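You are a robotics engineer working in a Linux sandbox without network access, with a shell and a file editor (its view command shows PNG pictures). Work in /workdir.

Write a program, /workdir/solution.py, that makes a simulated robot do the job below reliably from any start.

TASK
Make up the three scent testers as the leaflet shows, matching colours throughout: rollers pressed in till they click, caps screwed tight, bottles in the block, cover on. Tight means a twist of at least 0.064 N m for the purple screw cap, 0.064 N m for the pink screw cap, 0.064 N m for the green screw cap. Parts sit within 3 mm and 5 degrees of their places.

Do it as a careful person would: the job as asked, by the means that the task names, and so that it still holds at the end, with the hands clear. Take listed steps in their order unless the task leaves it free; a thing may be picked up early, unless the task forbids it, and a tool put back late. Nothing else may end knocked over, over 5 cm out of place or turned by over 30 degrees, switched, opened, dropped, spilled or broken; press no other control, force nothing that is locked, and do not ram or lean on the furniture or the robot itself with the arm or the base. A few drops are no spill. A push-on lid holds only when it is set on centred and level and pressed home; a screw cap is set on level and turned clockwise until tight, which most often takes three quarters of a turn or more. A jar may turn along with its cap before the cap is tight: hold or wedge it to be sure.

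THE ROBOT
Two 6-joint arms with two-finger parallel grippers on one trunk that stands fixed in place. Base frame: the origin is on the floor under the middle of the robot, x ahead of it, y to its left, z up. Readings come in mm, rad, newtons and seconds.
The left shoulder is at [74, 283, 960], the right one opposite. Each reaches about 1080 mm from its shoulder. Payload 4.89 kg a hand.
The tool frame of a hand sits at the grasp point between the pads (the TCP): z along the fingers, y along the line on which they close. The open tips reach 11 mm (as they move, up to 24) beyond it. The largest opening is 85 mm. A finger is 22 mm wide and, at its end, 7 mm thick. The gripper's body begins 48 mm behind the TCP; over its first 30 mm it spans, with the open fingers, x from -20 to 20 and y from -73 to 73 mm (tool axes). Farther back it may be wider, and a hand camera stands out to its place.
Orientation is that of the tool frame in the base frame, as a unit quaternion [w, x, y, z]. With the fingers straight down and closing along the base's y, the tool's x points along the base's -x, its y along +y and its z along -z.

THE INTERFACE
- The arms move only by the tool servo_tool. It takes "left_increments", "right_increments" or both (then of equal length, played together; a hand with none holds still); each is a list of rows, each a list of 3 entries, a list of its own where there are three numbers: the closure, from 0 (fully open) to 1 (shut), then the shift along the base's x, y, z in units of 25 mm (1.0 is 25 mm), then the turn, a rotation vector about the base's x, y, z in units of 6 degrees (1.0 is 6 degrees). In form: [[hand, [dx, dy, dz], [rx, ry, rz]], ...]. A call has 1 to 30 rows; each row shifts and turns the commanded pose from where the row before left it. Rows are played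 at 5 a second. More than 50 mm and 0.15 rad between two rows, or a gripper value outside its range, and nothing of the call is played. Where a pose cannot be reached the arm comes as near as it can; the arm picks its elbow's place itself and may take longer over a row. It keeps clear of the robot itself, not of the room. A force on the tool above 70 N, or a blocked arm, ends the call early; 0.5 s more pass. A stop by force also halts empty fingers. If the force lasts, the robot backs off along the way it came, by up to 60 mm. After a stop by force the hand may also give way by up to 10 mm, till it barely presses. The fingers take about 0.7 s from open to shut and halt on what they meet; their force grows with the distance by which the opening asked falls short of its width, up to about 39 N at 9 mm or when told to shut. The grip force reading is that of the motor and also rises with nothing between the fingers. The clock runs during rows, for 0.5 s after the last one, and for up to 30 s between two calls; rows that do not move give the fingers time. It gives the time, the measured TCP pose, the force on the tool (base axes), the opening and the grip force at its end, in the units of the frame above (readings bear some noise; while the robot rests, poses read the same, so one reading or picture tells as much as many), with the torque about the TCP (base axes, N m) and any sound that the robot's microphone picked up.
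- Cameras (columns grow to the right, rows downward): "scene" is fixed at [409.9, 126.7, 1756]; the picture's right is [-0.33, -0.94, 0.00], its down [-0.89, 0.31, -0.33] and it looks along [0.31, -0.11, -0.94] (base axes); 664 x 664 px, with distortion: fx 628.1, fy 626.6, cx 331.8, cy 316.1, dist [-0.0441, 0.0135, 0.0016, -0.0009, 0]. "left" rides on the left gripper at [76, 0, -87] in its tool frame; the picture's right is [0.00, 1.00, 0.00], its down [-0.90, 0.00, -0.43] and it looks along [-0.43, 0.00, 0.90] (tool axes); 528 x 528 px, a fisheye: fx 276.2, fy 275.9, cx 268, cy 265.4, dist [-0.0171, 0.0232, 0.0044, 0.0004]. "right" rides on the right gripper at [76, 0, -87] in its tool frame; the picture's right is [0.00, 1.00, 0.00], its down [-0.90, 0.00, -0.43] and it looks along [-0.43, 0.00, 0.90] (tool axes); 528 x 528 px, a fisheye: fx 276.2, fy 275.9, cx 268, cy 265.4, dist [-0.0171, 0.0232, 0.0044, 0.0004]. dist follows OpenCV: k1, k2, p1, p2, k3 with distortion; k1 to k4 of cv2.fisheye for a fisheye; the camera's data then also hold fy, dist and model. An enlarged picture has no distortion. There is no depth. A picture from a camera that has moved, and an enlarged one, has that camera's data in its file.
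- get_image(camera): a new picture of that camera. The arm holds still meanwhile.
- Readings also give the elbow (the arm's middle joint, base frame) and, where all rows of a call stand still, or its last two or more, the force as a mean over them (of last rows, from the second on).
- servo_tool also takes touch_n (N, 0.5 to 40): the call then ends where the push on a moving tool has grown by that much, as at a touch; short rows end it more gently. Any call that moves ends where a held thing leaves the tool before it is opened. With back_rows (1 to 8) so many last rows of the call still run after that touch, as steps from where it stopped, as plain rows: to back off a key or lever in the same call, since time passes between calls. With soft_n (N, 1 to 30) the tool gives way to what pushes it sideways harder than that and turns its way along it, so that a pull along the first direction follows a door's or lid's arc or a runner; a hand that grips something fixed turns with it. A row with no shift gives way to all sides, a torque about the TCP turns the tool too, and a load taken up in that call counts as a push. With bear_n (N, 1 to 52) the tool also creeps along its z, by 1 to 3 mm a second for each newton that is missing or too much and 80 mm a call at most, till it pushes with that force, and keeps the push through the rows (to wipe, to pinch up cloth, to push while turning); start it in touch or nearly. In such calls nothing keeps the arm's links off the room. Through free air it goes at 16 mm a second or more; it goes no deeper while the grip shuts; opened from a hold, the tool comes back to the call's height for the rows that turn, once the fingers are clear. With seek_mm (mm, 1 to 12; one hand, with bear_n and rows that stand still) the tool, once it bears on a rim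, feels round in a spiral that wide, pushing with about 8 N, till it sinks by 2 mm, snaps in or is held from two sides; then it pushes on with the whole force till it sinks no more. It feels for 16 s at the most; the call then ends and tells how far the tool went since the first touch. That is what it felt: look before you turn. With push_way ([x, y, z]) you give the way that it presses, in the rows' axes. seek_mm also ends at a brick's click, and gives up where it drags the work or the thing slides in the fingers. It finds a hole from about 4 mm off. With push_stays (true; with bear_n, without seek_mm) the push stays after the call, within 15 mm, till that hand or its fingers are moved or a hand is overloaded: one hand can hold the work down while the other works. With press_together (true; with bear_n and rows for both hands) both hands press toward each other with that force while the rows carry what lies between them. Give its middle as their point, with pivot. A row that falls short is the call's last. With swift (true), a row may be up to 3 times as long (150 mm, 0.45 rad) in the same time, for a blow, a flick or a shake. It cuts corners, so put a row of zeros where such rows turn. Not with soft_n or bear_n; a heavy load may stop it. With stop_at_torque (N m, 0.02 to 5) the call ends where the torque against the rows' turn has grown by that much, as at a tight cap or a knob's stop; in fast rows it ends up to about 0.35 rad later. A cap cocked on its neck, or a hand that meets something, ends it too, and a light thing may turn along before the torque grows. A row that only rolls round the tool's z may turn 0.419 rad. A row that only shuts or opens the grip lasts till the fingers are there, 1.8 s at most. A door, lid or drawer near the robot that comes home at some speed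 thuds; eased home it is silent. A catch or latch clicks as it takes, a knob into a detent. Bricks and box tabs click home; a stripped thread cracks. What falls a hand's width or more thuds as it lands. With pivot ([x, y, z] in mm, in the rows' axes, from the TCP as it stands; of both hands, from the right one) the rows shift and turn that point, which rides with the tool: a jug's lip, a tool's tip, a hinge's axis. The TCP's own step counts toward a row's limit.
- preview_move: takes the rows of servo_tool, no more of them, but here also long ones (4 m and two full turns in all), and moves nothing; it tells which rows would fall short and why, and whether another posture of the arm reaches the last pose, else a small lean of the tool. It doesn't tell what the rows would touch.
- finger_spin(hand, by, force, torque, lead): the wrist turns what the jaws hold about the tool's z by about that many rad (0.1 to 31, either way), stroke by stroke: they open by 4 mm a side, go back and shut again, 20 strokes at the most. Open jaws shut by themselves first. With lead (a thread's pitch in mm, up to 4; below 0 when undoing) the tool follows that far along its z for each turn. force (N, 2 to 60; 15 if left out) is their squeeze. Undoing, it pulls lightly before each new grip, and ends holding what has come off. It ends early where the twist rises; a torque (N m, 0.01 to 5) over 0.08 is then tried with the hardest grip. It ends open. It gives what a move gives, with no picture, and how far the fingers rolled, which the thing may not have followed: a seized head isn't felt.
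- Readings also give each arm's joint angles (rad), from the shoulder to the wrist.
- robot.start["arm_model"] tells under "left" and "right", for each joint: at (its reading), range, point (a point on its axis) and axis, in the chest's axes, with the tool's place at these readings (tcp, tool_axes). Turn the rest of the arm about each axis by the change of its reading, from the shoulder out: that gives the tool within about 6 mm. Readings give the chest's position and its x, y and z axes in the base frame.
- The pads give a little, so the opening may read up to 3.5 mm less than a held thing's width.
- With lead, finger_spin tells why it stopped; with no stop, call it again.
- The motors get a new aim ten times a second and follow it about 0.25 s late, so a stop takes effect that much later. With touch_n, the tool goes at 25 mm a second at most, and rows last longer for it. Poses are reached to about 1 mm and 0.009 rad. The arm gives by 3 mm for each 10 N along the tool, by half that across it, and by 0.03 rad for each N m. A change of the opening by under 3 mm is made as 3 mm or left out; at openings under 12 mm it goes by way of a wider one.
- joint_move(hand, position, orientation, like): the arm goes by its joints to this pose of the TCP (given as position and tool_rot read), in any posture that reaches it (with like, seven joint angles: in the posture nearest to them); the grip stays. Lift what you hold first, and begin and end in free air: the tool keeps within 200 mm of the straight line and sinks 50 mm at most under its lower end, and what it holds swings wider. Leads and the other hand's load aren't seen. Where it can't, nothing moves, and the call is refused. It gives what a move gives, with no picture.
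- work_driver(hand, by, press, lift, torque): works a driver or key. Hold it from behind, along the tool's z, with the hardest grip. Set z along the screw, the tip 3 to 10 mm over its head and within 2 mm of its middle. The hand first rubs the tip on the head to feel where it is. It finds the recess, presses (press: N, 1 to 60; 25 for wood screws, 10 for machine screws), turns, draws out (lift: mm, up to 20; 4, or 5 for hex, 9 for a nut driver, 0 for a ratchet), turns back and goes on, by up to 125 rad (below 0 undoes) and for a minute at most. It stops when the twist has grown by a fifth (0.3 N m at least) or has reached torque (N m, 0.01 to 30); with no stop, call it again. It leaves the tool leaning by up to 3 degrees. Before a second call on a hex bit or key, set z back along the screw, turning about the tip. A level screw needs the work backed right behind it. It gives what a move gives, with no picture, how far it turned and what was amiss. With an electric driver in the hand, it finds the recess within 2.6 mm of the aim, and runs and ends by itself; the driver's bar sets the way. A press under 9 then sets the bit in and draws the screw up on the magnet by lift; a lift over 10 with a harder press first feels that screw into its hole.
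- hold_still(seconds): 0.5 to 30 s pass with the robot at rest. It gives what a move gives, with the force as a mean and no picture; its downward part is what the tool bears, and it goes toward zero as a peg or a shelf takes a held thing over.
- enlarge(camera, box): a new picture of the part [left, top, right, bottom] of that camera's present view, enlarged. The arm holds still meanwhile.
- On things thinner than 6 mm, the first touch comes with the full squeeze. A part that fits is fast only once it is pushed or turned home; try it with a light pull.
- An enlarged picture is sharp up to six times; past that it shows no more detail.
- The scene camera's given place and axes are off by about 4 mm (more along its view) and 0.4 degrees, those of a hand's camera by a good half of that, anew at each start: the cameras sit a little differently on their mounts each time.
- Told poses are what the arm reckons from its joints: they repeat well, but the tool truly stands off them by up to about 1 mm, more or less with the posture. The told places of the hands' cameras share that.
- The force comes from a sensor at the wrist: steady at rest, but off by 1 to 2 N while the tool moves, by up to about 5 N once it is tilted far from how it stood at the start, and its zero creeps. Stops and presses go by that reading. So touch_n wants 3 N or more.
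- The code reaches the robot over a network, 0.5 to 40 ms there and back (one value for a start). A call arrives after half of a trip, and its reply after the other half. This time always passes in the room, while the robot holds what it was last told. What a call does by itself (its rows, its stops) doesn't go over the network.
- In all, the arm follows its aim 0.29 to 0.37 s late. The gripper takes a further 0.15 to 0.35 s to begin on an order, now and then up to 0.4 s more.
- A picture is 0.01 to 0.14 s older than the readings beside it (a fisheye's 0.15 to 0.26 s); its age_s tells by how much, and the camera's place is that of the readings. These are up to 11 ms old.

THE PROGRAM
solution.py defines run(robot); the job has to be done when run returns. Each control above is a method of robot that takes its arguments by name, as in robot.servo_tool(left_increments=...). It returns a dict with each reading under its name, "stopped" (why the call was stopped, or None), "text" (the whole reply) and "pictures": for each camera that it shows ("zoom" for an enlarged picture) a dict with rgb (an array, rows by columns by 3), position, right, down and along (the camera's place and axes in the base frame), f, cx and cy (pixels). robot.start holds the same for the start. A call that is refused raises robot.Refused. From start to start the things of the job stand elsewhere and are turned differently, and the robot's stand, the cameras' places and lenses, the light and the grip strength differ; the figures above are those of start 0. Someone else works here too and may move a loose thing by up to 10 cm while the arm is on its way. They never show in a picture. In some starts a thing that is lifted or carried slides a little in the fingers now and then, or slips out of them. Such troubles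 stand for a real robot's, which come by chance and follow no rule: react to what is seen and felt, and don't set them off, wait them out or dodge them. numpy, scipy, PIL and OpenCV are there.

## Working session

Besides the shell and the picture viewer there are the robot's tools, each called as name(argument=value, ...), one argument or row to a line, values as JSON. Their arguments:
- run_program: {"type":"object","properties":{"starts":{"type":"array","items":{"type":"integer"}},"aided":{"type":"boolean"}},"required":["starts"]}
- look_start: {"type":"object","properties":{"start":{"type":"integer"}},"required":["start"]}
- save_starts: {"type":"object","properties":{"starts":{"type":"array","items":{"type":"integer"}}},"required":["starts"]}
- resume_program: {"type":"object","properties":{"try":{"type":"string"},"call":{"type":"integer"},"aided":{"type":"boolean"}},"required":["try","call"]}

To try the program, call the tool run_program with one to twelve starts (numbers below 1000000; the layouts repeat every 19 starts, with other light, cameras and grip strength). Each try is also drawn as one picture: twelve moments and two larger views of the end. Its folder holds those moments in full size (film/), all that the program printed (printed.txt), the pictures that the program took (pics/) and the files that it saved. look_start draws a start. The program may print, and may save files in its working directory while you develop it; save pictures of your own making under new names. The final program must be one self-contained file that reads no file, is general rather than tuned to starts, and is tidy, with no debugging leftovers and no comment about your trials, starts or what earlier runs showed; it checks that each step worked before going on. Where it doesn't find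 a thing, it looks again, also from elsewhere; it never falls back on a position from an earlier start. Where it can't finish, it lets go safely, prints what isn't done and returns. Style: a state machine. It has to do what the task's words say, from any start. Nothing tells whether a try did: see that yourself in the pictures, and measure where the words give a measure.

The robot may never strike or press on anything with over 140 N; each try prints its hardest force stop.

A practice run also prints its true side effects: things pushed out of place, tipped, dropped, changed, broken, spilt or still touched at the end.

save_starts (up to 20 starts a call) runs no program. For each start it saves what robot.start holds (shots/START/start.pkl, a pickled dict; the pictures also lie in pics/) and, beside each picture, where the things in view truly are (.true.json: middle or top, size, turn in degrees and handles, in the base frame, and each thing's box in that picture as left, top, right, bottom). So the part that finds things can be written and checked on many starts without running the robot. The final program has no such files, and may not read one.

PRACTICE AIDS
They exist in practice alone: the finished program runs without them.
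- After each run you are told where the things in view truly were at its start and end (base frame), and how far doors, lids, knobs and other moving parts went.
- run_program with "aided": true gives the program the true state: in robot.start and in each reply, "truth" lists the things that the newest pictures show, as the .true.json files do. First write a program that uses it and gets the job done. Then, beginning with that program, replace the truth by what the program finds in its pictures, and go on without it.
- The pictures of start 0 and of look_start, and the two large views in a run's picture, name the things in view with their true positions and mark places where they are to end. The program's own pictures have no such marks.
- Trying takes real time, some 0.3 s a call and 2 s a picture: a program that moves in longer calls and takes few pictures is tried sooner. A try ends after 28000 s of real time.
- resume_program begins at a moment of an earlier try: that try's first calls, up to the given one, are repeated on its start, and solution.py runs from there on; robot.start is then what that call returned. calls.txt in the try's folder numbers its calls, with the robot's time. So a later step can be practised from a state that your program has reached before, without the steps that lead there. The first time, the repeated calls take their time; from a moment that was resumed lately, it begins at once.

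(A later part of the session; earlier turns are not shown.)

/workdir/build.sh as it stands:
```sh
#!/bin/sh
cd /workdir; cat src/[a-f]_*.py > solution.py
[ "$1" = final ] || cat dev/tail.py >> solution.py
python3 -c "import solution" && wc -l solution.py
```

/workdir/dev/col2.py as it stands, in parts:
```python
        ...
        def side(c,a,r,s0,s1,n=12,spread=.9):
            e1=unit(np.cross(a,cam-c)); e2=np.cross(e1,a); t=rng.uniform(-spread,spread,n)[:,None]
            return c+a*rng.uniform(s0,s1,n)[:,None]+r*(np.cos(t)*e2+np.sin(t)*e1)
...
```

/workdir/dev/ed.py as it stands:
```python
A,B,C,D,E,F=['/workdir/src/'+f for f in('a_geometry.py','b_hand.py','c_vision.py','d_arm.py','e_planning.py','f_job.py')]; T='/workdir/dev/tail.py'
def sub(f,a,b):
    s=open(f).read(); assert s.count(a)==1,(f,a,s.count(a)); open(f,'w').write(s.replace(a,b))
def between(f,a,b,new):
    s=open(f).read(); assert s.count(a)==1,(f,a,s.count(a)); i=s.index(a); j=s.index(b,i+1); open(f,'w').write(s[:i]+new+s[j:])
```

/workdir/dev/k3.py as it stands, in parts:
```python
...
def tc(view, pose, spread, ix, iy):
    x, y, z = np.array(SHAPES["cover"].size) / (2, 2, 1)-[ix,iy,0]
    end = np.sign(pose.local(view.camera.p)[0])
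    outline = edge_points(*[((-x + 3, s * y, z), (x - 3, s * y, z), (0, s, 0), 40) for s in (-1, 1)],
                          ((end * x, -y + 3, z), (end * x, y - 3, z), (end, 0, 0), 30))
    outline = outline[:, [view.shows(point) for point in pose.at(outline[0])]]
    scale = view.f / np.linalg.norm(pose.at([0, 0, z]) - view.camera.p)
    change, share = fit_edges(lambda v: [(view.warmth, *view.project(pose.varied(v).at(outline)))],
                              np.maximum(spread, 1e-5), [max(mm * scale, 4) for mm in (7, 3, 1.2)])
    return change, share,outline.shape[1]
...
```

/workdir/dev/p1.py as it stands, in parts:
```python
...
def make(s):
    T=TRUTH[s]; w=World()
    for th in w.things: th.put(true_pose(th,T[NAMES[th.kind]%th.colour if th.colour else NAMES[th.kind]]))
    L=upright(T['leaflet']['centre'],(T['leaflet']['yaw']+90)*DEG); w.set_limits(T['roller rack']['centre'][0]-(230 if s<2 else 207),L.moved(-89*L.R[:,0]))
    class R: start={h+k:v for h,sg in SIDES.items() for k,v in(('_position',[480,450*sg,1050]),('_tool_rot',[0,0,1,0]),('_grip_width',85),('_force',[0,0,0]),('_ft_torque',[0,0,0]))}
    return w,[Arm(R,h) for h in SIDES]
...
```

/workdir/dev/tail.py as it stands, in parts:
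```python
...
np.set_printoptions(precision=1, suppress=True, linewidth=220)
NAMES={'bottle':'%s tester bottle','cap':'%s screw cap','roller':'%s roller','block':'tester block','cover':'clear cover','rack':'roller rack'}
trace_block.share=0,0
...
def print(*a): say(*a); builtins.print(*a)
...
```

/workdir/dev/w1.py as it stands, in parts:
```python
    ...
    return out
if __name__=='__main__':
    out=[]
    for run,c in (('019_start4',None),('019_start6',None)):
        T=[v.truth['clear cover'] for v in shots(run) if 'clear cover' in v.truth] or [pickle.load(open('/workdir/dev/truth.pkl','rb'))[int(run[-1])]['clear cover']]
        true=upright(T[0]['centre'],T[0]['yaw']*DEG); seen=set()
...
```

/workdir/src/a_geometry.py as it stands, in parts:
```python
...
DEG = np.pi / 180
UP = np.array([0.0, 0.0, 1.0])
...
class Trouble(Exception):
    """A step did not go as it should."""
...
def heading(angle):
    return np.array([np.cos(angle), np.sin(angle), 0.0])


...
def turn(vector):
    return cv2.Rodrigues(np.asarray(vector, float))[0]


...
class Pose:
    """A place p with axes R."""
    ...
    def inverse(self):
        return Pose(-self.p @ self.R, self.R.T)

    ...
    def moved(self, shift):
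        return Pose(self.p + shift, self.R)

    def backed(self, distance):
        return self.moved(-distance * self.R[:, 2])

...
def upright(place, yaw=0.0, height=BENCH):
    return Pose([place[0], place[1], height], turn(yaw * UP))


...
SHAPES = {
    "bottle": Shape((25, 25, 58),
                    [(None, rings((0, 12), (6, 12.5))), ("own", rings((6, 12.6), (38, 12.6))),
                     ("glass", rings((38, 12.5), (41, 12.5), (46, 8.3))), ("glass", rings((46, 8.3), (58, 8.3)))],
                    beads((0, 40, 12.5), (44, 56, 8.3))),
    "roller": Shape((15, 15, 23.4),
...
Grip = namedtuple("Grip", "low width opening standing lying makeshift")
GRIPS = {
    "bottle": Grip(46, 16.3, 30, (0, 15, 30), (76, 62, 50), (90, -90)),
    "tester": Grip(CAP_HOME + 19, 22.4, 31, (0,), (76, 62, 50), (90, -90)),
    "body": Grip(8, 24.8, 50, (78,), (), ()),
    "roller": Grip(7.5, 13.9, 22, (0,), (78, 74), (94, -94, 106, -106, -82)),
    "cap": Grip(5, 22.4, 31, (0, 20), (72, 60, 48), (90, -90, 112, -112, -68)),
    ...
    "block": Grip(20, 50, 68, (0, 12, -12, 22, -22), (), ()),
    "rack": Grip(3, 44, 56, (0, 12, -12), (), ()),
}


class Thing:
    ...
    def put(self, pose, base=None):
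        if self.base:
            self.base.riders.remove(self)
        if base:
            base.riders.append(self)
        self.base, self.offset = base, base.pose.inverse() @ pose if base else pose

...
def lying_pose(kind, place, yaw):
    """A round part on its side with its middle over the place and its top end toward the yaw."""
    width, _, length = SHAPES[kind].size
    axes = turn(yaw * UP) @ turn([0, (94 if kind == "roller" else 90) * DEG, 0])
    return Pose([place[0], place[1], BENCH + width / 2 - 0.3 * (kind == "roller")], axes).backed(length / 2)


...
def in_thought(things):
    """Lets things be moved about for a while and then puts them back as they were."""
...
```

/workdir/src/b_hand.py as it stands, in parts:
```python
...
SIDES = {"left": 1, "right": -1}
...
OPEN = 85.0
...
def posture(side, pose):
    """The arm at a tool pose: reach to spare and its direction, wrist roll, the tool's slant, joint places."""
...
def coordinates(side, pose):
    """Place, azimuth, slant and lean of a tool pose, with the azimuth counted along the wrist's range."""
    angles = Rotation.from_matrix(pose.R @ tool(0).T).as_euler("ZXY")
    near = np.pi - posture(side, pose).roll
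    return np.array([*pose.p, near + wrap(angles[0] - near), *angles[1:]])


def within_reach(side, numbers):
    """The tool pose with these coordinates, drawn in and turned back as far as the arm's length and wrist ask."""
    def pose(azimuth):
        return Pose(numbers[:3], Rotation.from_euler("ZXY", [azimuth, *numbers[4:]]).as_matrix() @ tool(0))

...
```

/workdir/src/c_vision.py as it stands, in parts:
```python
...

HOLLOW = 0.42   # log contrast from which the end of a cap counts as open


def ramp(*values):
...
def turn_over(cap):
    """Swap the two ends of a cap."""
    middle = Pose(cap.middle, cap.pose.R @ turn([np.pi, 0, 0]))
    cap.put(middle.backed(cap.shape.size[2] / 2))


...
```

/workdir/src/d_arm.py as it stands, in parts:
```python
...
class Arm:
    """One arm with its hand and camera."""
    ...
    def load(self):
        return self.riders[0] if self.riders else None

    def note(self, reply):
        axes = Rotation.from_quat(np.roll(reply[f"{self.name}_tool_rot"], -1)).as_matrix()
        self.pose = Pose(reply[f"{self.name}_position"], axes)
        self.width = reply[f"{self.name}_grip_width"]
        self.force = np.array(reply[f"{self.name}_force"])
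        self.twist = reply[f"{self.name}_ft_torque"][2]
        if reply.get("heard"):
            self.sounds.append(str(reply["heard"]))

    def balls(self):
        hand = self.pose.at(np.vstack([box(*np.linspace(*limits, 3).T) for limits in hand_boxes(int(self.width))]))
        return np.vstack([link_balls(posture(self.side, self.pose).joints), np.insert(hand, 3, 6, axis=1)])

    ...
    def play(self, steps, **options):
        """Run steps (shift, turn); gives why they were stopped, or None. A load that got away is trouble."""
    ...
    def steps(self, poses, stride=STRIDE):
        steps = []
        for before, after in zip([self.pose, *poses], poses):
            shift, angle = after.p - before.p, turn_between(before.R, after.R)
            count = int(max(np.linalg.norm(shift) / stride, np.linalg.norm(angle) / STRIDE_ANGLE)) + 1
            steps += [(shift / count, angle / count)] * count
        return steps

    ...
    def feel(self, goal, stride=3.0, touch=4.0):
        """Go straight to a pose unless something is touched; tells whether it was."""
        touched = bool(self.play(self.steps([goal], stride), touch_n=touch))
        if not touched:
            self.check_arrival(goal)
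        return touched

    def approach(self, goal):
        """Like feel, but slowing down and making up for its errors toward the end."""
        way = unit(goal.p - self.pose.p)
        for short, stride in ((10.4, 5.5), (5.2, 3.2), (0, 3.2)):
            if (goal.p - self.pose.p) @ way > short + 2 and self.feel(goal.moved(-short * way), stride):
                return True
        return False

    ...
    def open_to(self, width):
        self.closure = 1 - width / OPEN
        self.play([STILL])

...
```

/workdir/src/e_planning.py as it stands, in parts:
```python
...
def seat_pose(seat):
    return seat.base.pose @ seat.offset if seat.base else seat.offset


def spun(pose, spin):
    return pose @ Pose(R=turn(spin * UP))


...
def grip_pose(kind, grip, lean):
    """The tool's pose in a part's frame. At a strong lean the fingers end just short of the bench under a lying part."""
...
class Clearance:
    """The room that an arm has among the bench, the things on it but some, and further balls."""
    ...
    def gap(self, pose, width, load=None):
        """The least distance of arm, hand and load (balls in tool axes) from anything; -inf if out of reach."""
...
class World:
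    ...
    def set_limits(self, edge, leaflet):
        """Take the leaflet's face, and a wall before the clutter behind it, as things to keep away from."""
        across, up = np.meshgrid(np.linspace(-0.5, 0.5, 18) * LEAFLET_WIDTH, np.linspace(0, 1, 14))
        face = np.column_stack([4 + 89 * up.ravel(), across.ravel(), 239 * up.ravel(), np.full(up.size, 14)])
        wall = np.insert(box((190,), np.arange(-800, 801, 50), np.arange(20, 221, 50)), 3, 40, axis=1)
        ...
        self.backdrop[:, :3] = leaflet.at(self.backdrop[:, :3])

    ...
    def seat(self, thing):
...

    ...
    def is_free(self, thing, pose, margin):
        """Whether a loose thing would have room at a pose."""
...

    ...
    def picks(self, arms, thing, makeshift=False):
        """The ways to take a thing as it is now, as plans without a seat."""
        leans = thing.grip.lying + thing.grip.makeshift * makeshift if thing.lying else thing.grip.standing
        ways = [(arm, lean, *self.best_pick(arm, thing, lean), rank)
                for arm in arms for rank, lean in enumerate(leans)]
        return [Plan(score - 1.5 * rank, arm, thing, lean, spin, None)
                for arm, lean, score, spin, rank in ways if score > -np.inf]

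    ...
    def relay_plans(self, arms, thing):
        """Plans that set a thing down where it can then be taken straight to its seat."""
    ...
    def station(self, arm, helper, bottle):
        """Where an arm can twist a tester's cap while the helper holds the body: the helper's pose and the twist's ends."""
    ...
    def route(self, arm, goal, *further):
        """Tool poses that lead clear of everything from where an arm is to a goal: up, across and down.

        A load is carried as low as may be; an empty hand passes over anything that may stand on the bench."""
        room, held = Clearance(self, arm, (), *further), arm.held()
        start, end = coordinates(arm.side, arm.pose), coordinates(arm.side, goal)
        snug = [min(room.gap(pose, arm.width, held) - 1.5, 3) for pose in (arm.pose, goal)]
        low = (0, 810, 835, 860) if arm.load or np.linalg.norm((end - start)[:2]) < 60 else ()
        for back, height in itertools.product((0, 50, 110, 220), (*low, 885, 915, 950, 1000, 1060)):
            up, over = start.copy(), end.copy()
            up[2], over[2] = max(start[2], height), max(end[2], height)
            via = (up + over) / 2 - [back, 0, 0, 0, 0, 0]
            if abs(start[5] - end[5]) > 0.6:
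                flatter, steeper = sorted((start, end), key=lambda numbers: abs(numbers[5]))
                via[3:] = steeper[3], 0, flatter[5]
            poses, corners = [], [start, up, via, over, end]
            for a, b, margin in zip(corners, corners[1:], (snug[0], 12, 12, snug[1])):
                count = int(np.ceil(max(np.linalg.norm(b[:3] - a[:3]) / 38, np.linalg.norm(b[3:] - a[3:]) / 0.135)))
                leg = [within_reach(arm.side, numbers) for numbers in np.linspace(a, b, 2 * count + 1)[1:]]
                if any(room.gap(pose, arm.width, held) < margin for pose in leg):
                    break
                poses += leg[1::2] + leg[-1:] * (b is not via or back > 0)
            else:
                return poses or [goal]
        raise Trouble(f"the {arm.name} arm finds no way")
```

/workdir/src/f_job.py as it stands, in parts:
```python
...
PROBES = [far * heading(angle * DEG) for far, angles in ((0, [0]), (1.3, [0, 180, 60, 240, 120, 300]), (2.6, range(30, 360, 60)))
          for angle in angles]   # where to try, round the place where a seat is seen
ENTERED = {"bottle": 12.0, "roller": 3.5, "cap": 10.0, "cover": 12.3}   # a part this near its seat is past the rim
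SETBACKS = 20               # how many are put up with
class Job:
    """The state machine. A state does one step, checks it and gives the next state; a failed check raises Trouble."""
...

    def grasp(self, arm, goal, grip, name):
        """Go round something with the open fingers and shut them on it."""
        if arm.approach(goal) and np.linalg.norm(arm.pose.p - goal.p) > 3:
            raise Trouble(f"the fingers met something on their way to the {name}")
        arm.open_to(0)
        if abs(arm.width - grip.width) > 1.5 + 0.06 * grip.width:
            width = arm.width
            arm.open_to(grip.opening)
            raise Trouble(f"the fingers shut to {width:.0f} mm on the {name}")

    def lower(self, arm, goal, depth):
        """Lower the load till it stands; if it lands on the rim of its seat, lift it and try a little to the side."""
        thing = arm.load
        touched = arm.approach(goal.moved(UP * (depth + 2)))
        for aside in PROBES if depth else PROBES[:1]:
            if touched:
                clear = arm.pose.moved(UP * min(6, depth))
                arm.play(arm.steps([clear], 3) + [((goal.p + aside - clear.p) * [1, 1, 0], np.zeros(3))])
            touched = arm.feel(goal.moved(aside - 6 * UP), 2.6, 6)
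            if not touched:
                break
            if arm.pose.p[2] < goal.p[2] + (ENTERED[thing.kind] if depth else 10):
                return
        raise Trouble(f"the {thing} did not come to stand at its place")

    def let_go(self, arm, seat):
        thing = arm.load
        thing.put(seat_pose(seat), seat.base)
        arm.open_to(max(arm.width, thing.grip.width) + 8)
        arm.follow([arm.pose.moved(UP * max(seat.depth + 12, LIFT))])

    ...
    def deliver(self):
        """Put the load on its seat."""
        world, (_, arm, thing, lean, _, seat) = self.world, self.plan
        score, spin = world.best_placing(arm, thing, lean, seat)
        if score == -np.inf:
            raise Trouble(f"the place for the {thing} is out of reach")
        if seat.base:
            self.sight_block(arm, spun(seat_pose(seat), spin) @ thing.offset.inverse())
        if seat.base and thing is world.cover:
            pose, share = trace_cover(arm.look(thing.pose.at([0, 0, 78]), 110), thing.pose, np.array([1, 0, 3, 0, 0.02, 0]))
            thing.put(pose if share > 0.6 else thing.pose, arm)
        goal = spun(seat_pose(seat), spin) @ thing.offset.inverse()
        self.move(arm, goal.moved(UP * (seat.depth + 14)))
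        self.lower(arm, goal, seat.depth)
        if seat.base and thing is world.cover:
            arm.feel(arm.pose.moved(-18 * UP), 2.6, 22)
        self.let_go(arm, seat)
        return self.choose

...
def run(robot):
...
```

```bash
cd /workdir; cat > /tmp/e.py <<'EOF'
exec(open('/workdir/dev/ed.py').read())
sub(C,'''    x, y, z = np.array(SHAPES["cover"].size) / (2, 2, 1)
''','''    x, y, z = np.array(SHAPES["cover"].size) / (2, 2, 1) - (0, COVER_BEVEL, 0)
''')
sub(C,'''HOLLOW = 0.42   # log contrast from which the end of a cap counts as open
''','''HOLLOW = 0.42       # log contrast from which the end of a cap counts as open
COVER_BEVEL = 0.7   # how far inside its sides the cover's top is seen to end
''')
between(F,'    def lower(self','    def let_go','''    def lower(self, arm, goal, depth):
        """Lower the load till it stands; if it lands on the rim of its seat, lift it and try a little to the side."""
        thing = arm.load
        entered = goal.p[2] + (ENTERED[thing.kind] if depth else 10)
        touched = arm.approach(goal.moved(UP * (depth + 2)))
        for aside in PROBES if depth else PROBES[:1]:
            if touched:
                clear = arm.pose.moved(UP * min(6, depth))
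                arm.play(arm.steps([clear], 3) + [((goal.p + aside - clear.p) * [1, 1, 0], np.zeros(3))])
            touched = arm.feel(goal.moved(aside - 6 * UP), 2.6, 6)
            if not touched or arm.pose.p[2] < entered:
                break
        if depth and thing is self.world.cover and arm.pose.p[2] < entered + 5:   # a push fit, which may hold it up early
            arm.feel(arm.pose.moved(-20 * UP), 2.6, 28)
        if not touched or arm.pose.p[2] >= entered:
            raise Trouble(f"the {thing} did not come to stand at its place")

''')
sub(F,'''        if seat.base and thing is world.cover:
            arm.feel(arm.pose.moved(-18 * UP), 2.6, 22)
''','')
sub(F,'np.array([1, 0, 3, 0, 0.02, 0])','np.array([1, 1, 3, 0, 0, 0.01])')
sub(F,'"cover": 12.3}','"cover": 11.5}')
# cap that is not on its bottle
sub(F,'''    def grasp(self, arm, goal, grip, name):
        """Go round something with the open fingers and shut them on it."""
        if arm.approach(goal) and np.linalg.norm(arm.pose.p - goal.p) > 3:
            raise Trouble(f"the fingers met something on their way to the {name}")
        arm.open_to(0)
        if abs(arm.width - grip.width) > 1.5 + 0.06 * grip.width:
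            width = arm.width
            arm.open_to(grip.opening)
            raise Trouble(f"the fingers shut to {width:.0f} mm on the {name}")
''','''    def grasp(self, arm, goal, grip, thing):
        """Go round a thing with the open fingers and shut them on it."""
        if arm.approach(goal) and np.linalg.norm(arm.pose.p - goal.p) > 3:
            raise Trouble(f"the fingers met something on their way to the {thing}")
        arm.open_to(0)
        width = arm.width
        if abs(width - grip.width) > 1.5 + 0.06 * grip.width:
            if thing.kind == "cap" and width < 0.7 * grip.width:
                thing.put(None)
            arm.open_to(grip.opening)
            raise Trouble(f"the fingers shut to {width:.0f} mm on the {thing}")
''')
sub(E,'''        leans = thing.grip.lying + thing.grip.makeshift * makeshift if thing.lying else thing.grip.standing
''','''        if thing.lying:
            leans = thing.grip.lying + thing.grip.makeshift * makeshift
        else:
            leans = thing.grip.standing if thing.pose.R[2, 2] > 0 else HEADSTAND_LEANS * makeshift
''')
sub(A,'''    "rack": Grip(3, 44, 56, (0, 12, -12), (), ()),
}
''','''    "rack": Grip(3, 44, 56, (0, 12, -12), (), ()),
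}
HEADSTAND_LEANS = (140, 128)   # to lay down a part that stands upside down
''')
EOF
python3 /tmp/e.py && ./build.sh && cat > /tmp/t.py <<'EOF'
import sys; sys.path.insert(0,'/workdir/dev')
from p1 import *
w,arms=make(3)
c=w.caps['pink']; c.put(upright(c.middle)); turn_over(c)
print(c.pose.p,c.pose.R[2])
P=w.relay_plans(arms,c); print(len(P)); p=max(P,key=lambda p:p.score); print(p.arm.name,p.lean,p.score,p.seat.offset.p, (spun(c.pose,p.spin)@grip_pose('cap',c.grip,p.lean)).p)
EOF
OMP_NUM_THREADS=1 python3 /tmp/t.py
```

```text
1711 solution.py
[786. -86. 781.] [ 0.  0. -1.]
21
right 140 50.79873534592588 [706.4 -42.8 761.5] [773.4 -89.6 787.4]
```

run_program(
  starts=[5],
  aided=true,
)

```text
start 5: the program ran to its end; ended at 839 s after 522 calls; force stops 0; side effects: none; picture: runs/022_start5/film.png
truly, at the start (base frame, mm): tester block middle [688.0, -32.0, 765.0], turned -123.0 degrees; purple tester bottle middle [697.0, 225.0, 779.0], turned -170.0 degrees; pink tester bottle middle [647.0, 220.0, 779.0], turned 48.0 degrees; green tester bottle middle [789.0, -81.0, 779.0], turned 39.0 degrees; clear cover middle [830.0, 219.0, 789.0], turned -21.0 degrees; purple roller middle [673.0, -297.0, 757.0], turned 73.0 degrees; purple screw cap middle [670.0, -217.0, 761.0], turned -117.0 degrees; pink roller middle [763.0, -367.0, 757.0], turned -145.0 degrees; pink screw cap middle [713.0, -143.0, 761.0], turned -150.0 degrees; green roller middle [638.0, -388.0, 757.0], turned -41.0 degrees; green screw cap middle [826.0, -379.0, 761.0], turned 47.0 degrees; roller rack middle [800.0, -240.0, 756.0], turned -90.0 degrees
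truly, at the end (base frame, mm): tester block middle [687.0, -33.0, 765.0], turned -123.0 degrees; purple tester bottle middle [711.0, 2.0, 787.0], turned -157.0 degrees; pink tester bottle middle [642.0, 35.0, 779.0], turned -125.0 degrees; green tester bottle middle [664.0, -68.0, 787.0], turned 44.0 degrees; clear cover middle [830.0, 219.0, 789.0], turned -21.0 degrees; purple roller middle [711.0, 2.0, 820.0], turned -62.0 degrees; purple screw cap middle [670.0, -217.0, 761.0], turned -117.0 degrees; pink roller middle [642.0, 35.0, 812.0], turned 150.0 degrees; pink screw cap middle [642.0, 35.0, 812.0], turned 103.0 degrees; green roller middle [664.0, -68.0, 820.0], turned -44.0 degrees; green screw cap middle [826.0, -379.0, 761.0], turned 47.0 degrees
truly, parts that move: spray button slides from 0 (shut) to 4 (open) mm: -0 at the start, -0 to -0 on the way, -0 at the end
Trouble: the left arm finds no way
Trouble: the right arm finds no way
Trouble: the left arm finds no way
Trouble: the right arm finds no way
Trouble: the left arm finds no way
Trouble: the right arm finds no way
Trouble: the left arm finds no way
Not done: cover, purple bottle, pink bottle, green bottle, purple cap, green cap
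```

```bash
cd /workdir; cut -c1-210 runs/022_start5/log.txt | head -150
```

```text
  21 #12 survey 592.0 [854.  -28.3 750. ]
  30 #19 calibrated [(array([ 1.1, -0.1, -2.4]), array([0.1, 0.3, 0.1])), (array([-2. ,  0.4,  2.1]), array([0.1, 0. , 0.1]))]
  58 #46 searched; missing []
  58 #46        purple cap err [-0.4 -0.4  0.5] -179 tilt 90
  58 #46        pink cap err [0.2 0.4 0.5] -180 tilt 90
  58 #46        green cap err [1.1 1.2 0.5] 179 tilt 90
  58 #46 FETCH pink bottle left 0 26 
  67 #49   hover pink bottle err [ 0.4 -0.1  0. ] 0 tilt 0 {'gl': 0.32, 'pi': 0.69} 
  73 #54   grasp 16.4 [ 0.2  0.2 -0.2]
  74 #56   lifted err [ 0.1  0.2 -0.7] 0 tilt 1 tool [ 0.1 -0.2 -0.7] w 16.4 F [-0.4  0.  -0.4]
  78 #58   block [687.9 -31.6] -123.2 z -0.4 err [-0.1  0.4 -0.4] -0 0.99 362
  80 #60   held err [ 0.3  0.4 -0.3] 0 tilt 1 tool [ 0.1 -0.5 -0.3] w 16.4 F [-0.4 -0.2  0.1]
  84 #63    !! ['touch'] [687.6, -31.4, 848.0] [-0.7, 0.5, -0.8]
  87 #65    !! ['touch'] [689.3, -32.2, 848.9] [-0.7, 0.1, 0.2]
  92 #67    !! ['touch'] [686.4, -32.1, 828.0] [-0.3, -0.6, 1.1]
  92 #67   lowered [-1.7 -0.4  0.3] F [-0.3 -0.6  1.1]
  94 #69 FETCH green bottle right 0 26 
 106 #73   hover green bottle err [-0.8  0.5  0. ] 0 tilt 0 {'gl': 0.33, 'gr': 0.53} 
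 112 #78   grasp 16.4 [-0.2  0.1 -0.6]
 113 #80   lifted err [-0.9  1.1 -0.4] 0 tilt 0 tool [-0.7 -1.2 -0.4] w 16.4 F [ 0.1 -0.3 -0.7]
 116 #82   block [685.7 -31.7] -123.1 z -0.6 err [-1.3  1.3 -0.6] -0 0.96 209
 118 #84   held err [-1.1  1.  -0.1] 0 tilt 1 tool [-0.8 -1.3 -0.1] w 16.4 F [-0.1 -0.6 -0.6]
 122 #88    !! ['touch'] [662.3, -67.2, 847.9] [-0.2, -0.5, -0.6]
 125 #90    !! ['touch'] [664.0, -66.7, 848.7] [-0.3, -0.5, -0.3]
 129 #92    !! ['touch'] [662.3, -67.0, 828.0] [0.5, -0.5, 0.0]
 129 #92   lowered [-0.4 -0.   0.9] F [ 0.5 -0.5  0. ]
 132 #94 FETCH purple bottle left 0 26 
 142 #98   hover purple bottle err [-0.   0.2  0. ] 0 tilt 0 {'gl': 0.27, 'pu': 0.52} 
 148 #103   grasp 16.1 [-0.2 -1.  -0.7]
 149 #105   lifted err [-0.3  0.6 -0.3] 0 tilt 1 tool [-0.4 -0.6 -0.3] w 16.1 F [-0.2 -0.2 -0.7]
 152 #107   block [687.  -32.7] -123.1 z -0.1 err [ 0.   0.3 -0.1] -0 0.92 167
 154 #109   held err [-0.6  0.1  0. ] 0 tilt 1 tool [-0.6 -0.1  0. ] w 16.1 F [-0.6 -0.2 -0.2]
 159 #112    !! ['touch'] [709.8, 2.6, 827.4] [-0.2, -0.2, 0.6]
 159 #112   lowered [-0.2  0.2 -0.1] F [-0.2 -0.2  0.6]
 161 #114 FETCH purple roller right 78 25 
 172 #118   hover purple roller err [-0.8  1.8  0.2] 0 tilt 94 {'pu': 0.85, 'pa': 0.69} 
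 178 #123   grasp 13.6 [-0.2  0.3  0.5]
 180 #125   lifted err [ 0.1  1.8 -0.5] 14 tilt 94 tool [-1.8  0.5  0. ] w 13.6 F [-1.3 -0.1  0.2]
 185 #127   block [686.6 -32.3] -123.0 z -0.3 err [-0.3  0.7 -0.3] -0 0.98 117
 188 #129   held err [-0.8  0.4 -0.3] 0 tilt 1 tool [ 0.2  0.5 -0.8] w 13.6 F [-0.7 -0.1  1.6]
 192 #132    !! ['touch'] [719.7, -15.7, 832.3] [-0.9, 0.3, 3.3]
 192 #132   lowered [0.4 0.4 0.1] F [-0.9  0.3  3.3]
 206 #138   block [686.8 -32.8] -123.1 z -0.1 err [-0.2  0.2 -0.1] -0 0.98 241
 210 #141    !! ['touch'] [709.9, 2.8, 856.4] [-0.7, 0.1, 0.9]
 212 #142    !! ['heard: snap'] [711.5, 1.8, 854.3] [-3.4, 1.4, 29.6]
 212 #142    bore 30 z 854.3 [-3.4  1.4 29.6] 0.01
 214 #144 PRESSED purple roller
 214 #144 FETCH pink roller right 78 26 
 223 #148   hover pink roller err [-1.1  0.9  0.2] -0 tilt 94 {'pi': 0.91, 'pa': 0.73} 
 229 #153   grasp 13.9 [-0.3  0.2  0.2]
 231 #155   lifted err [-0.2  1.2 -0.6] -22 tilt 94 tool [ 0.3 -1.1 -0.7] w 13.9 F [ 0.  -0.5 -0.3]
 237 #157   block [687.2 -32.5] -123.0 z -0.1 err [ 0.2  0.5 -0.1] -0 0.97 120
 240 #159   held err [ 0.1  0.9 -1. ] 0 tilt 1 tool [ 0.8 -0.6 -0.8] w 13.9 F [-0.7  0.   1.6]
 244 #163    !! ['touch'] [698.9, -49.9, 832.2] [-1.5, 0.0, 3.3]
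 244 #163   lowered [-0.5 -0.1 -0.1] F [-1.5  0.   3.3]
 254 #168   block [686.  -32.1] -123.0 z -0.4 err [-1.   0.8 -0.4] -0 0.85 129
 259 #172    !! ['touch'] [686.1, -32.6, 855.4] [-0.8, -0.5, 1.3]
 261 #173    !! ['heard: snap'] [688.2, -31.5, 853.7] [-1.7, -1.2, 29.4]
 261 #173    bore 30 z 853.7 [-1.7 -1.2 29.4] 0.0
 264 #175 PRESSED pink roller
 264 #175 FETCH green roller right 78 24 
 270 #178   hover green roller err [0.8 0.6 0.2] 1 tilt 94 {'gr': 0.84, 'pa': 0.77} 
 277 #183   grasp 14.3 [ 0.8  0.1 -0.2]
 278 #185   lifted err [ 0.   0.1 -0.5] 27 tilt 94 tool [-0.1  0.  -0.5] w 14.3 F [-0.2 -0.2 -0.2]
 288 #188   block [686.8 -32.5] -123.1 z 0.3 err [-0.2  0.5  0.3] -0 0.96 134
 290 #190   held err [-0.7  0.1 -0.9] 0 tilt 2 tool [ 0.8  0.4 -0.7] w 14.3 F [-1.2  0.   1.4]
 294 #193    !! ['touch'] [677.9, -82.6, 832.6] [-1.1, -0.2, 3.7]
 294 #193   lowered [-0.1  0.2 -0.5] F [-1.1 -0.2  3.7]
 304 #198   block [686.1 -32.3] -123.0 z -0.3 err [-0.9  0.6 -0.3] -0 0.76 136
 309 #202    !! ['touch'] [663.4, -66.9, 855.7] [-0.7, -0.1, 0.6]
 311 #203    !! ['heard: snap'] [664.5, -66.0, 853.7] [-2.1, -1.2, 30.3]
 311 #203    bore 30 z 853.7 [-2.1 -1.2 30.3] 0.01
 313 #205 PRESSED green roller
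 313 #205 FETCH pink cap left 72 24 
 324 #209   hover pink cap err [0.7 0.4 0.5] -1 tilt 90 {'pi': 0.96} (0, np.float32(1.1789792))
 324 #209 FETCH pink cap left 72 22 
 331 #212   hover pink cap err [0.5 0.3 0.5] 0 tilt 90 {'pi': 0.96} (1, np.float32(-0.10653782))
 337 #217   grasp 22.9 [ 0.7 -0.3  0.3]
 338 #219   lifted err [-0.5 -0.3 -0.2] 106 tilt 90 tool [ 0.5 -0.  -0.3] w 22.9 F [-0.4 -0.2 -0.2]
 349 #222   block [687.5 -32.5] -123.1 z 0.0 err [0.5 0.5 0. ] -0 0.96 183
 352 #224   held err [-0.1 -0.  -0.4] 0 tilt 0 tool [ 0.3 -0.  -0.2] w 22.9 F [0.3 0.  1. ]
 357 #227    !! ['touch'] [695.9, -18.8, 832.0] [0.5, 0.3, 3.4]
 357 #227   lowered [-0.4  0.5 -0.4] F [0.5 0.3 3.4]
 367 #232   block [687.5 -32.7] -123.2 z -0.2 err [ 0.5  0.3 -0.2] -0 0.98 219
 374 #237   grasp 22.9 [ 0.1  0.4 -0.3]
 379 #238    bore 4 z 848.8 [-1.1  0.2  3.6] 0.0
 397 #246   grasp 22.9 [ 0.3 -0.2 -0.5]
 402 #247    bore 4 z 847.1 [-0.9  0.2  2.3] 0.01
 405 #249 SCREWED pink cap [ 0.  -0.1 46.7]
 405 #249 FETCH pink bottle right 0 26 
 418 #254   block [686.4 -32.1] -123.1 z -0.4 err [-0.6  0.9 -0.4] -0 0.80 129
 426 #260   grasp 22.3 [ 0.1 -0.   0.2]
 434 #263 TIGHTENED
 434 #263 Trouble: the left arm finds no way
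 438 #266   lifted err [-0.5  0.3 -0.6] 0 tilt 0 tool [ 0.6 -0.2 -0.6] w 22.3 F [-0.2 -0.3 -1.1]
 442 #268   held err [-1.4  1.  -0.4] 0 tilt 0 tool [-0.8 -1.5 -0.4] w 22.3 F [-0.5 -0.5 -1. ]
 446 #272    !! ['touch'] [642.5, 34.9, 839.2] [0.3, -0.3, 0.3]
 446 #272   lowered [ 0.4 -0.2 -0.6] F [ 0.3 -0.3  0.3]
 469 #285 searched; missing []
 469 #285        purple cap err [-0.9 -0.6  0.5] -179 tilt 90
 469 #285 FETCH pink bottle left 0 26 
 479 #289   hover pink bottle err [0.4 0.1 0. ] 0 tilt 0 {'gl': -0.32, 'pi': 0.56} 
 486 #294   grasp 22.9 [ 0.2 -0.3 -0.3]
 492 #297 TIGHTENED
 492 #297 Trouble: the right arm finds no way
 495 #300   lifted err [ 0.6 -0.1  0.2] 0 tilt 1 tool [ 0.5 -0.4  0.2] w 22.9 F [-1.  -0.1 -1. ]
 499 #302   held err [ 0.9 -0.3  0.4] 0 tilt 0 tool [ 0.9 -0.1  0.4] w 22.9 F [-0.2 -0.3 -0.1]
 503 #306    !! ['touch'] [642.2, 35.2, 839.2] [-0.4, -0.2, 0.7]
 503 #306   lowered [-0.1  0.3 -0.1] F [-0.4 -0.2  0.7]
 534 #329 searched; missing []
 534 #329        purple cap err [-0.4 -0.1  0.5] -180 tilt 90
 534 #329 FETCH pink bottle right 0 26 
 544 #333   hover pink bottle err [-1.3  0.2  0. ] 0 tilt 0 {'gl': -0.35, 'pi': 0.77} 
 551 #338   grasp 22.0 [-0.1 -0.1 -0.3]
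 557 #341 TIGHTENED
 557 #341 Trouble: the left arm finds no way
 561 #344   lifted err [-0.6  1.   0.4] 0 tilt 0 tool [1.1 0.3 0.4] w 22.0 F [-0.5 -0.5 -1. ]
 566 #346   held err [-1.3  0.3  0.3] 0 tilt 0 tool [-1.  -0.9  0.3] w 22.0 F [ 0.2  0.  -0.4]
 569 #349    !! ['touch'] [641.9, 69.5, 839.3] [-0.6, -0.3, 0.5]
 569 #349   lowered [ 0.  -0.4  0. ] F [-0.6 -0.3  0.5]
 605 #372 searched; missing []
 605 #372        green cap err [1.5 1.  0.5] 177 tilt 90
 605 #372 FETCH pink bottle left 0 26 
 611 #375   hover pink bottle err [ 0.3 -0.   0. ] 0 tilt 0 {'gl': -0.32, 'pi': 0.56} 
 617 #380   grasp 22.9 [-0.6 -0.6  0.5]
 624 #383 TIGHTENED
 624 #383 Trouble: the right arm finds no way
 627 #386   lifted err [ 0.7 -0.4 -0. ] 0 tilt 0 tool [ 0.8 -0.3 -0. ] w 22.9 F [-0.4  0.  -0.7]
 631 #388   held err [ 0.6  0.5 -0.6] 0 tilt 0 tool [ 0.4 -0.6 -0.6] w 22.9 F [-0.3 -0.3  0.3]
 636 #392    !! ['touch'] [641.8, 69.8, 840.0] [-0.6, -0.1, 1.2]
 636 #392   lowered [ 0.2 -0.3 -0.1] F [-0.6 -0.1  1.2]
 666 #415 searched; missing []
 666 #415        purple cap err [-0.7 -0.4  0.5] -179 tilt 90
 666 #415 FETCH pink bottle right 0 26 
 676 #419   hover pink bottle err [-1.3  0.8  0. ] 0 tilt 0 {'gl': -0.35, 'pi': 0.78} 
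 683 #424   grasp 22.0 [-0.3  0.7  0.7]
 690 #427 TIGHTENED
 690 #427 Trouble: the left arm finds no way
 693 #430   lifted err [-0.4  0.9 -0.6] 0 tilt 0 tool [ 0.9  0.3 -0.6] w 22.0 F [-0.3  0.4 -0.1]
 698 #432   held err [-1.3  1.2 -0.5] 0 tilt 0 tool [-0.6 -1.7 -0.5] w 22.0 F [-0.2  0.5 -0.2]
 702 #436    !! ['touch'] [642.3, 35.0, 840.5] [0.2, -0.4, 1.4]
 702 #436   lowered [ 0.3 -0.   0.2] F [ 0.2 -0.4  1.4]
 738 #459 searched; missing []
 738 #459        cover err [-2.1  2.2  0. ] 0 tilt 0
 738 #459        rack err [-1.2  4.   0.5] 3 tilt 0
 738 #459        purple cap err [-0.2 -0.5  0.5] -179 tilt 90
 738 #459        green cap err [1.5 0.9 0.5] 177 tilt 90
 738 #459 FETCH pink bottle left 0 26 
 745 #462   hover pink bottle err [-0.1  0.2  0. ] 0 tilt 0 {'gl': -0.32, 'pi': 0.56} 
 751 #467   grasp 22.9 [ 0.1 -0.1 -0.2]
```

```bash
cd /workdir; cat > /tmp/t.py <<'EOF'
import sys; sys.path.insert(0,'/workdir/dev')
from p1 import *
w,arms=make(5)
for th in [*w.bottles.values(),*w.rollers.values(),w.caps['pink']]: th.put(seat_pose(w.seat(th)),w.seat(th).base)
b=w.bottles['pink']; b.grip=GRIPS['tester']
for a,h in (arms,arms[::-1]):
    with in_thought(w.things+arms[:0]):
        hold,(s,e)=w.station(a,h,b); a.pose=s; a.width=22; h.width=50
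        b.put(s@grip_pose('bottle',b.grip,0).inverse(),a)
        g=hold.backed(70); print(a.name,s.p,g.p,g.R[:,2],coordinates(h.side,g)*[1,1,1,1/DEG,1/DEG,1/DEG],posture(h.side,g)[:4],coordinates(h.side,h.pose)*[1,1,1,1/DEG,1/DEG,1/DEG])
        room=Clearance(w,h,(),a.balls()); print(room.gap(g,50),Clearance(w,h).gap(g,50))
        try: print(len(w.route(h,g,a.balls())))
        except Trouble as t: print(t)
        start,end=coordinates(h.side,h.pose),coordinates(h.side,g)
        for back,height in((0,885),(50,950)):
            up, over = start.copy(), end.copy()
            up[2], over[2] = max(start[2], height), max(end[2], height)
            via = (up + over) / 2 - [back, 0, 0, 0, 0, 0]
            flatter, steeper = sorted((start, end), key=lambda numbers: abs(numbers[5]))
            via[3:] = steeper[3], 0, flatter[5]
            C=[start,up,via,over,end]
            for p,q in zip(C,C[1:]):
                L=[within_reach(h.side,n) for n in np.linspace(p,q,7)[1:]]
                print('  ',[(round(float(room.gap(x,50)),0),round(float(posture(h.side,x).slant),2)) for x in L])
        b.put(None); a.pose=a.home
EOF
OMP_NUM_THREADS=1 python3 /tmp/t.py
```

```text
left [743.  -80.  874.6] [ 743.  -162.4  823.3] [ 0.   1.  -0.2] [ 743.  -162.4  823.3   90.     0.   -78. ] (np.float64(215.38089766927715), array([ 1. , -0.2,  0. ]), np.float64(0.8902544841411181), np.float64(-0.9645795339283599)) [ 480. -450. 1050.  180.    0.    0.]
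28.327230331791093 28.327230331791093
the right arm finds no way
   [(99.0, -0.0), (99.0, -0.0), (99.0, -0.0), (99.0, -0.0), (99.0, -0.0), (99.0, -0.0)]
   [(99.0, -0.0), (99.0, -0.0), (99.0, -0.0), (99.0, -0.0), (99.0, -0.0), (99.0, -0.0)]
   [(99.0, -0.22), (95.0, -0.43), (64.0, -0.62), (42.0, -0.78), (23.0, -0.89), (6.0, -0.96)]
   [(8.0, -0.96), (15.0, -0.96), (24.0, -0.96), (33.0, -0.96), (36.0, -0.96), (28.0, -0.96)]
   [(99.0, -0.0), (99.0, -0.0), (99.0, -0.0), (99.0, -0.0), (99.0, -0.0), (99.0, -0.0)]
   [(99.0, -0.0), (99.0, -0.0), (99.0, -0.0), (99.0, -0.0), (99.0, -0.0), (99.0, -0.0)]
   [(99.0, -0.22), (99.0, -0.43), (69.0, -0.62), (40.0, -0.77), (26.0, -0.89), (-4.0, -0.96)]
   [(-4.0, -0.96), (-3.0, -0.96), (6.0, -0.96), (14.0, -0.96), (33.0, -0.96), (28.0, -0.96)]
right [663.   40.  874.6] [663.  122.4 823.3] [ 0.  -1.  -0.2] [663.  122.4 823.3 270.    0.  -78. ] (np.float64(301.8370130652079), array([1. , 0.1, 0. ]), np.float64(-1.037087473741892), np.float64(-0.9708481164940997)) [ 480.  450. 1050.  180.    0.    0.]
19.534846083049842 19.534846083049842
the left arm finds no way
   [(99.0, 0.0), (99.0, 0.0), (99.0, 0.0), (99.0, 0.0), (99.0, 0.0), (99.0, 0.0)]
   [(99.0, 0.0), (99.0, 0.0), (99.0, 0.0), (99.0, 0.0), (99.0, 0.0), (99.0, 0.0)]
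   [(99.0, -0.22), (99.0, -0.44), (92.0, -0.62), (55.0, -0.78), (28.0, -0.9), (6.0, -0.97)]
   [(8.0, -0.97), (15.0, -0.97), (24.0, -0.97), (25.0, -0.97), (20.0, -0.97), (20.0, -0.97)]
   [(99.0, 0.0), (99.0, 0.0), (99.0, 0.0), (99.0, 0.0), (99.0, 0.0), (99.0, 0.0)]
   [(99.0, 0.0), (99.0, 0.0), (99.0, 0.0), (99.0, 0.0), (99.0, 0.0), (99.0, 0.0)]
   [(99.0, -0.22), (99.0, -0.44), (85.0, -0.62), (55.0, -0.78), (29.0, -0.9), (-4.0, -0.97)]
   [(-4.0, -0.97), (-3.0, -0.97), (6.0, -0.97), (14.0, -0.97), (25.0, -0.97), (20.0, -0.97)]
```

```bash
cd /workdir; cat > /tmp/e.py <<'EOF'
exec(open('/workdir/dev/ed.py').read())
sub(E,'''        low = (0, 810, 835, 860) if arm.load or np.linalg.norm((end - start)[:2]) < 60 else ()
        for back, height in itertools.product((0, 50, 110, 220), (*low, 885, 915, 950, 1000, 1060)):
''','''        low, high = (0, 810, 835, 860), (885, 915, 950, 1000, 1060)
        heights = low + high if arm.load or np.linalg.norm((end - start)[:2]) < 60 else high + low[::-1]
        for back, height in itertools.product((0, 50, 110, 220), heights):
''')
sub(E,"an empty hand passes over anything that may stand on the bench.","an empty hand rather passes over anything that may stand on the bench.")
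EOF
python3 /tmp/e.py; ./build.sh; cat > dev/m1.py <<'EOF'
"""whole job with a kinematic mock robot and perfect vision"""
import sys,time,pickle; sys.path.insert(0,'/workdir/dev')
exec(''.join(open('/workdir/src/'+f).read() for f in('a_geometry.py','b_hand.py','c_vision.py','d_arm.py','e_planning.py','f_job.py')))
np.set_printoptions(precision=0,suppress=True,linewidth=200)
NAMES={'bottle':'%s tester bottle','cap':'%s screw cap','roller':'%s roller','block':'tester block','cover':'clear cover','rack':'roller rack'}
TRUTH=pickle.load(open('/workdir/dev/truth.pkl','rb'))
def true_pose(th,t):
    if th.kind in('roller','cap'): return lying_pose(th.kind,t['centre'],t['yaw']*DEG+np.pi*(th.kind=='cap'))
    return upright(t['centre'],t['yaw']*DEG)
class R:
    class Refused(Exception): pass
    start={h+k:v for h,sg in SIDES.items() for k,v in(('_position',[580,300*sg,1030]),('_tool_rot',[0,0,1,0]),('_grip_width',85),('_force',[0,0,0]),('_ft_torque',[0,0,0]))}
class G: rows=0; log=[]; s=0; rng=None
def play(a,steps,**k):
    for sh,an in steps: a.pose=Pose(a.pose.p+sh,turn(an)@a.pose.R)
    G.rows+=len(steps)
    if 'bear_n' in k:
        a.sounds.append('snap'); a.pose=a.pose.moved(-2.4*UP)
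Arm.play=play
def open_to(a,w):
    a.closure=1-w/OPEN
    if not(w==0 and a.load): a.width=w
Arm.open_to=open_to
def approach(a,g): a.pose=g; return True
Arm.approach=approach; Arm.look=lambda *a:None; Arm.view=lambda *a:None
trace_cover=lambda v,p,s:(p,1); trace_block=lambda v,b:True
Job.look=lambda *a:None; Job.sight_loose=lambda *a:None; Job.twist=lambda *a:True
def grasp(j,a,goal,grip,t): a.pose=goal; a.width=grip.width; a.closure=1
def lower(j,a,goal,d): a.pose=goal
Job.grasp=grasp; Job.lower=lower
def survey(j):
    T=TRUTH[G.s%19]; w=j.world
    for th in w.things: th.put(true_pose(th,T[NAMES[th.kind]%th.colour if th.colour else NAMES[th.kind]]))
    L=upright(T['leaflet']['centre'],(T['leaflet']['yaw']+90)*DEG); w.set_limits(T['roller rack']['centre'][0]-(230 if G.s%19<2 else 207)+G.rng.uniform(-3,3),L.moved(-89*L.R[:,0]))
    for th in w.things: th.put(th.pose.moved(G.rng.normal(0,1,3)*[1,1,0]))
    if G.s>=38:
        for th in G.rng.choice(w.things,2):
            for k in range(50):
                P=Pose(th.pose.p+G.rng.uniform(30,100)*heading(G.rng.uniform(0,7)),turn(UP*G.rng.uniform(-.5,.5))@th.pose.R)
                if w.is_free(th,P,6): th.put(P); G.log.append('moved '+str(th)); break
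    return j.choose
Job.survey=survey
def scan(j,a,tumbled):
    j.n=getattr(j,'n',0)+1
    if j.n%4==0: j.missing.clear()
Job.scan=scan
_adopt=Job.adopt
def adopt(j,plans,t):
    r=_adopt(j,plans,t); p=j.plan; th=p.thing
    G.log.append('%s%s%s:%s%d(%.0f)'%('' if p.seat.base else 'RELAY-',(th.colour or '')[:2],th.kind[0].upper() if th.colour else th.kind,p.arm.name[0],p.lean,p.score)); return r
Job.adopt=adopt
SETBACKS=4
def print(*a): G.log.append('<<'+' '.join(map(str,a))+'>>')
import builtins
if __name__=='__main__':
  for s in eval(sys.argv[1]):
    G.s,G.rows,G.log,G.rng=s,0,[],np.random.default_rng(s); t0=time.time(); run(R)
    odd=[l for l in G.log[:-1] if l.startswith(('<<','RELAY','moved'))] if len(sys.argv)<3 else G.log[:-1]
    builtins.print(s,'%.0fs'%(time.time()-t0),G.rows,' '.join(odd),'' if 'made up' in G.log[-1] else G.log[-1],flush=True)
EOF
export OMP_NUM_THREADS=1; (python3 dev/m1.py "range(0,19,2)" > /tmp/m0.txt 2>&1 &  python3 dev/m1.py "range(1,19,2)" > /tmp/m1.txt 2>&1; wait); cat /tmp/m0.txt /tmp/m1.txt | cut -c1-330
```

```text
1712 solution.py
0 10s 2017  
2 10s 1924 RELAY-piR:r-94(44) 
4 14s 2214 RELAY-block:r12(23) RELAY-grC:r72(46) RELAY-piR:r106(33) 
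6 13s 2129 RELAY-block:l0(13) RELAY-grR:l-94(44) RELAY-puC:r90(45) 
8 9s 1747  
10 13s 1949 RELAY-block:l12(22) RELAY-grC:l60(50) 
12 12s 2019 RELAY-rack:r0(25) RELAY-puR:r-94(46) RELAY-puC:r-90(42) 
14 9s 1980  
16 12s 2056 RELAY-piR:r94(45) RELAY-puC:l90(39) 
18 10s 1788  
1 10s 1950 RELAY-piR:r-94(46) 
3 12s 2110 RELAY-grR:l94(46) RELAY-grC:l90(46) 
5 11s 2022  
7 11s 1971  
9 9s 1911  
11 9s 1759  
13 10s 1877 RELAY-piR:r78(50) RELAY-grR:r-94(45) 
15 9s 1890  
17 9s 1912  
```

```bash
cd /workdir; export OMP_NUM_THREADS=1; nohup python3 dev/m1.py "range(38,130)" > /tmp/m2.txt 2>&1 &
echo started
```

```text
started
```

run_program(
  starts=[5,2,1],
  aided=true,
)

```text
start 5: the program ran to its end; ended at 876 s after 499 calls; force stops 0; side effects: none; picture: runs/023_start5/film.png
truly, at the start (base frame, mm): tester block middle [688.0, -32.0, 765.0], turned -123.0 degrees; purple tester bottle middle [697.0, 225.0, 779.0], turned -170.0 degrees; pink tester bottle middle [647.0, 220.0, 779.0], turned 48.0 degrees; green tester bottle middle [789.0, -81.0, 779.0], turned 39.0 degrees; clear cover middle [830.0, 219.0, 789.0], turned -21.0 degrees; purple roller middle [673.0, -297.0, 757.0], turned 73.0 degrees; purple screw cap middle [670.0, -217.0, 761.0], turned -117.0 degrees; pink roller middle [763.0, -367.0, 757.0], turned -145.0 degrees; pink screw cap middle [713.0, -143.0, 761.0], turned -150.0 degrees; green roller middle [638.0, -388.0, 757.0], turned -41.0 degrees; green screw cap middle [826.0, -379.0, 761.0], turned 47.0 degrees; roller rack middle [800.0, -240.0, 756.0], turned -90.0 degrees
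truly, at the end (base frame, mm): tester block middle [689.0, -30.0, 765.0], turned -123.0 degrees; purple tester bottle middle [712.0, 5.0, 787.0], turned 96.0 degrees; pink tester bottle middle [689.0, -31.0, 787.0], turned -106.0 degrees; green tester bottle middle [666.0, -66.0, 787.0], turned -89.0 degrees; clear cover middle [689.0, -31.0, 805.0], turned 57.0 degrees; purple roller middle [712.0, 5.0, 820.0], turned -171.0 degrees; purple screw cap middle [712.0, 5.0, 820.0], turned 129.0 degrees; pink roller middle [689.0, -31.0, 820.0], turned 169.0 degrees; pink screw cap middle [689.0, -31.0, 820.0], turned 101.0 degrees; green roller middle [666.0, -66.0, 820.0], turned -179.0 degrees; green screw cap middle [666.0, -66.0, 820.0], turned -33.0 degrees
truly, parts that move: spray button slides from 0 (shut) to 4 (open) mm: -0 at the start, -0 to -0 on the way, -0 at the end
The three testers are made up.

start 2: the program ran to its end; ended at 1200 s after 707 calls; force stops 0; side effects: none; picture: runs/023_start2/film.png
truly, at the start (base frame, mm): tester block middle [705.0, -81.0, 765.0], turned -74.0 degrees; purple tester bottle middle [855.0, -53.0, 779.0], turned 41.0 degrees; pink tester bottle middle [844.0, -167.0, 779.0], turned 92.0 degrees; green tester bottle middle [767.0, 156.0, 779.0], turned 41.0 degrees; clear cover middle [835.0, 223.0, 789.0], turned -94.0 degrees; purple roller middle [697.0, -345.0, 757.0], turned -171.0 degrees; purple screw cap middle [738.0, -277.0, 761.0], turned -156.0 degrees; pink roller middle [805.0, -5.0, 757.0], turned -6.0 degrees; pink screw cap middle [743.0, -392.0, 761.0], turned 111.0 degrees; green roller middle [799.0, -187.0, 757.0], turned -9.0 degrees; green screw cap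 middle [855.0, -404.0, 761.0], turned -95.0 degrees; roller rack middle [850.0, -290.0, 756.0], turned -90.0 degrees
truly, at the end (base frame, mm): tester block middle [739.0, -80.0, 765.0], turned -101.0 degrees; purple tester bottle middle [746.0, -39.0, 787.0], turned -128.0 degrees; pink tester bottle middle [738.0, -80.0, 787.0], turned -90.0 degrees; green tester bottle middle [731.0, -122.0, 787.0], turned -3.0 degrees; clear cover middle [835.0, 223.0, 789.0], turned -94.0 degrees; purple roller middle [746.0, -39.0, 820.0], turned -17.0 degrees; purple screw cap middle [746.0, -39.0, 820.0], turned 125.0 degrees; pink roller middle [738.0, -80.0, 820.0], turned 35.0 degrees; pink screw cap middle [738.0, -80.0, 820.0], turned 139.0 degrees; green roller middle [731.0, -122.0, 820.0], turned -91.0 degrees; green screw cap middle [855.0, -404.0, 761.0], turned -95.0 degrees
Trouble: the purple bottle slipped out of the fingers
Trouble: not found: purple bottle
Trouble: not found: purple bottle
Trouble: not found: purple bottle
Trouble: not found: purple bottle
Trouble: not found: purple bottle
Trouble: the purple bottle is not where it was
Not done: cover, purple bottle, green bottle, green cap

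start 1: the program ran to its end; ended at 966 s after 548 calls; force stops 0; side effects: none; picture: runs/023_start1/film.png
truly, at the start (base frame, mm): tester block middle [824.0, 46.0, 765.0], turned -169.0 degrees; purple tester bottle middle [760.0, 145.0, 779.0], turned -144.0 degrees; pink tester bottle middle [862.0, 382.0, 779.0], turned 124.0 degrees; green tester bottle middle [762.0, -135.0, 779.0], turned -83.0 degrees; clear cover middle [789.0, 268.0, 789.0], turned -109.0 degrees; purple roller middle [803.0, -124.0, 757.0], turned -172.0 degrees; purple screw cap middle [794.0, -344.0, 761.0], turned -146.0 degrees; pink roller middle [878.0, -362.0, 757.0], turned -9.0 degrees; pink screw cap middle [813.0, -287.0, 761.0], turned -70.0 degrees; green roller middle [848.0, -98.0, 757.0], turned 167.0 degrees; green screw cap middle [881.0, -45.0, 761.0], turned 37.0 degrees; roller rack middle [900.0, -190.0, 756.0], turned -90.0 degrees
truly, at the end (base frame, mm): tester block middle [824.0, 44.0, 765.0], turned -169.0 degrees; purple tester bottle middle [866.0, 53.0, 787.0], turned 55.0 degrees; pink tester bottle middle [824.0, 44.0, 787.0], turned -22.0 degrees; green tester bottle middle [783.0, 36.0, 787.0], turned 155.0 degrees; clear cover middle [825.0, 44.0, 805.0], turned -169.0 degrees; purple roller middle [866.0, 53.0, 820.0], turned -20.0 degrees; purple screw cap middle [866.0, 53.0, 820.0], turned -17.0 degrees; pink roller middle [824.0, 44.0, 820.0], turned 146.0 degrees; pink screw cap middle [824.0, 44.0, 820.0], turned -114.0 degrees; green roller middle [783.0, 36.0, 820.0], turned 155.0 degrees; green screw cap middle [783.0, 36.0, 820.0], turned -153.0 degrees
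Trouble: the pink roller is not where it was
Trouble: the pink roller is not where it was
The three testers are made up.
```

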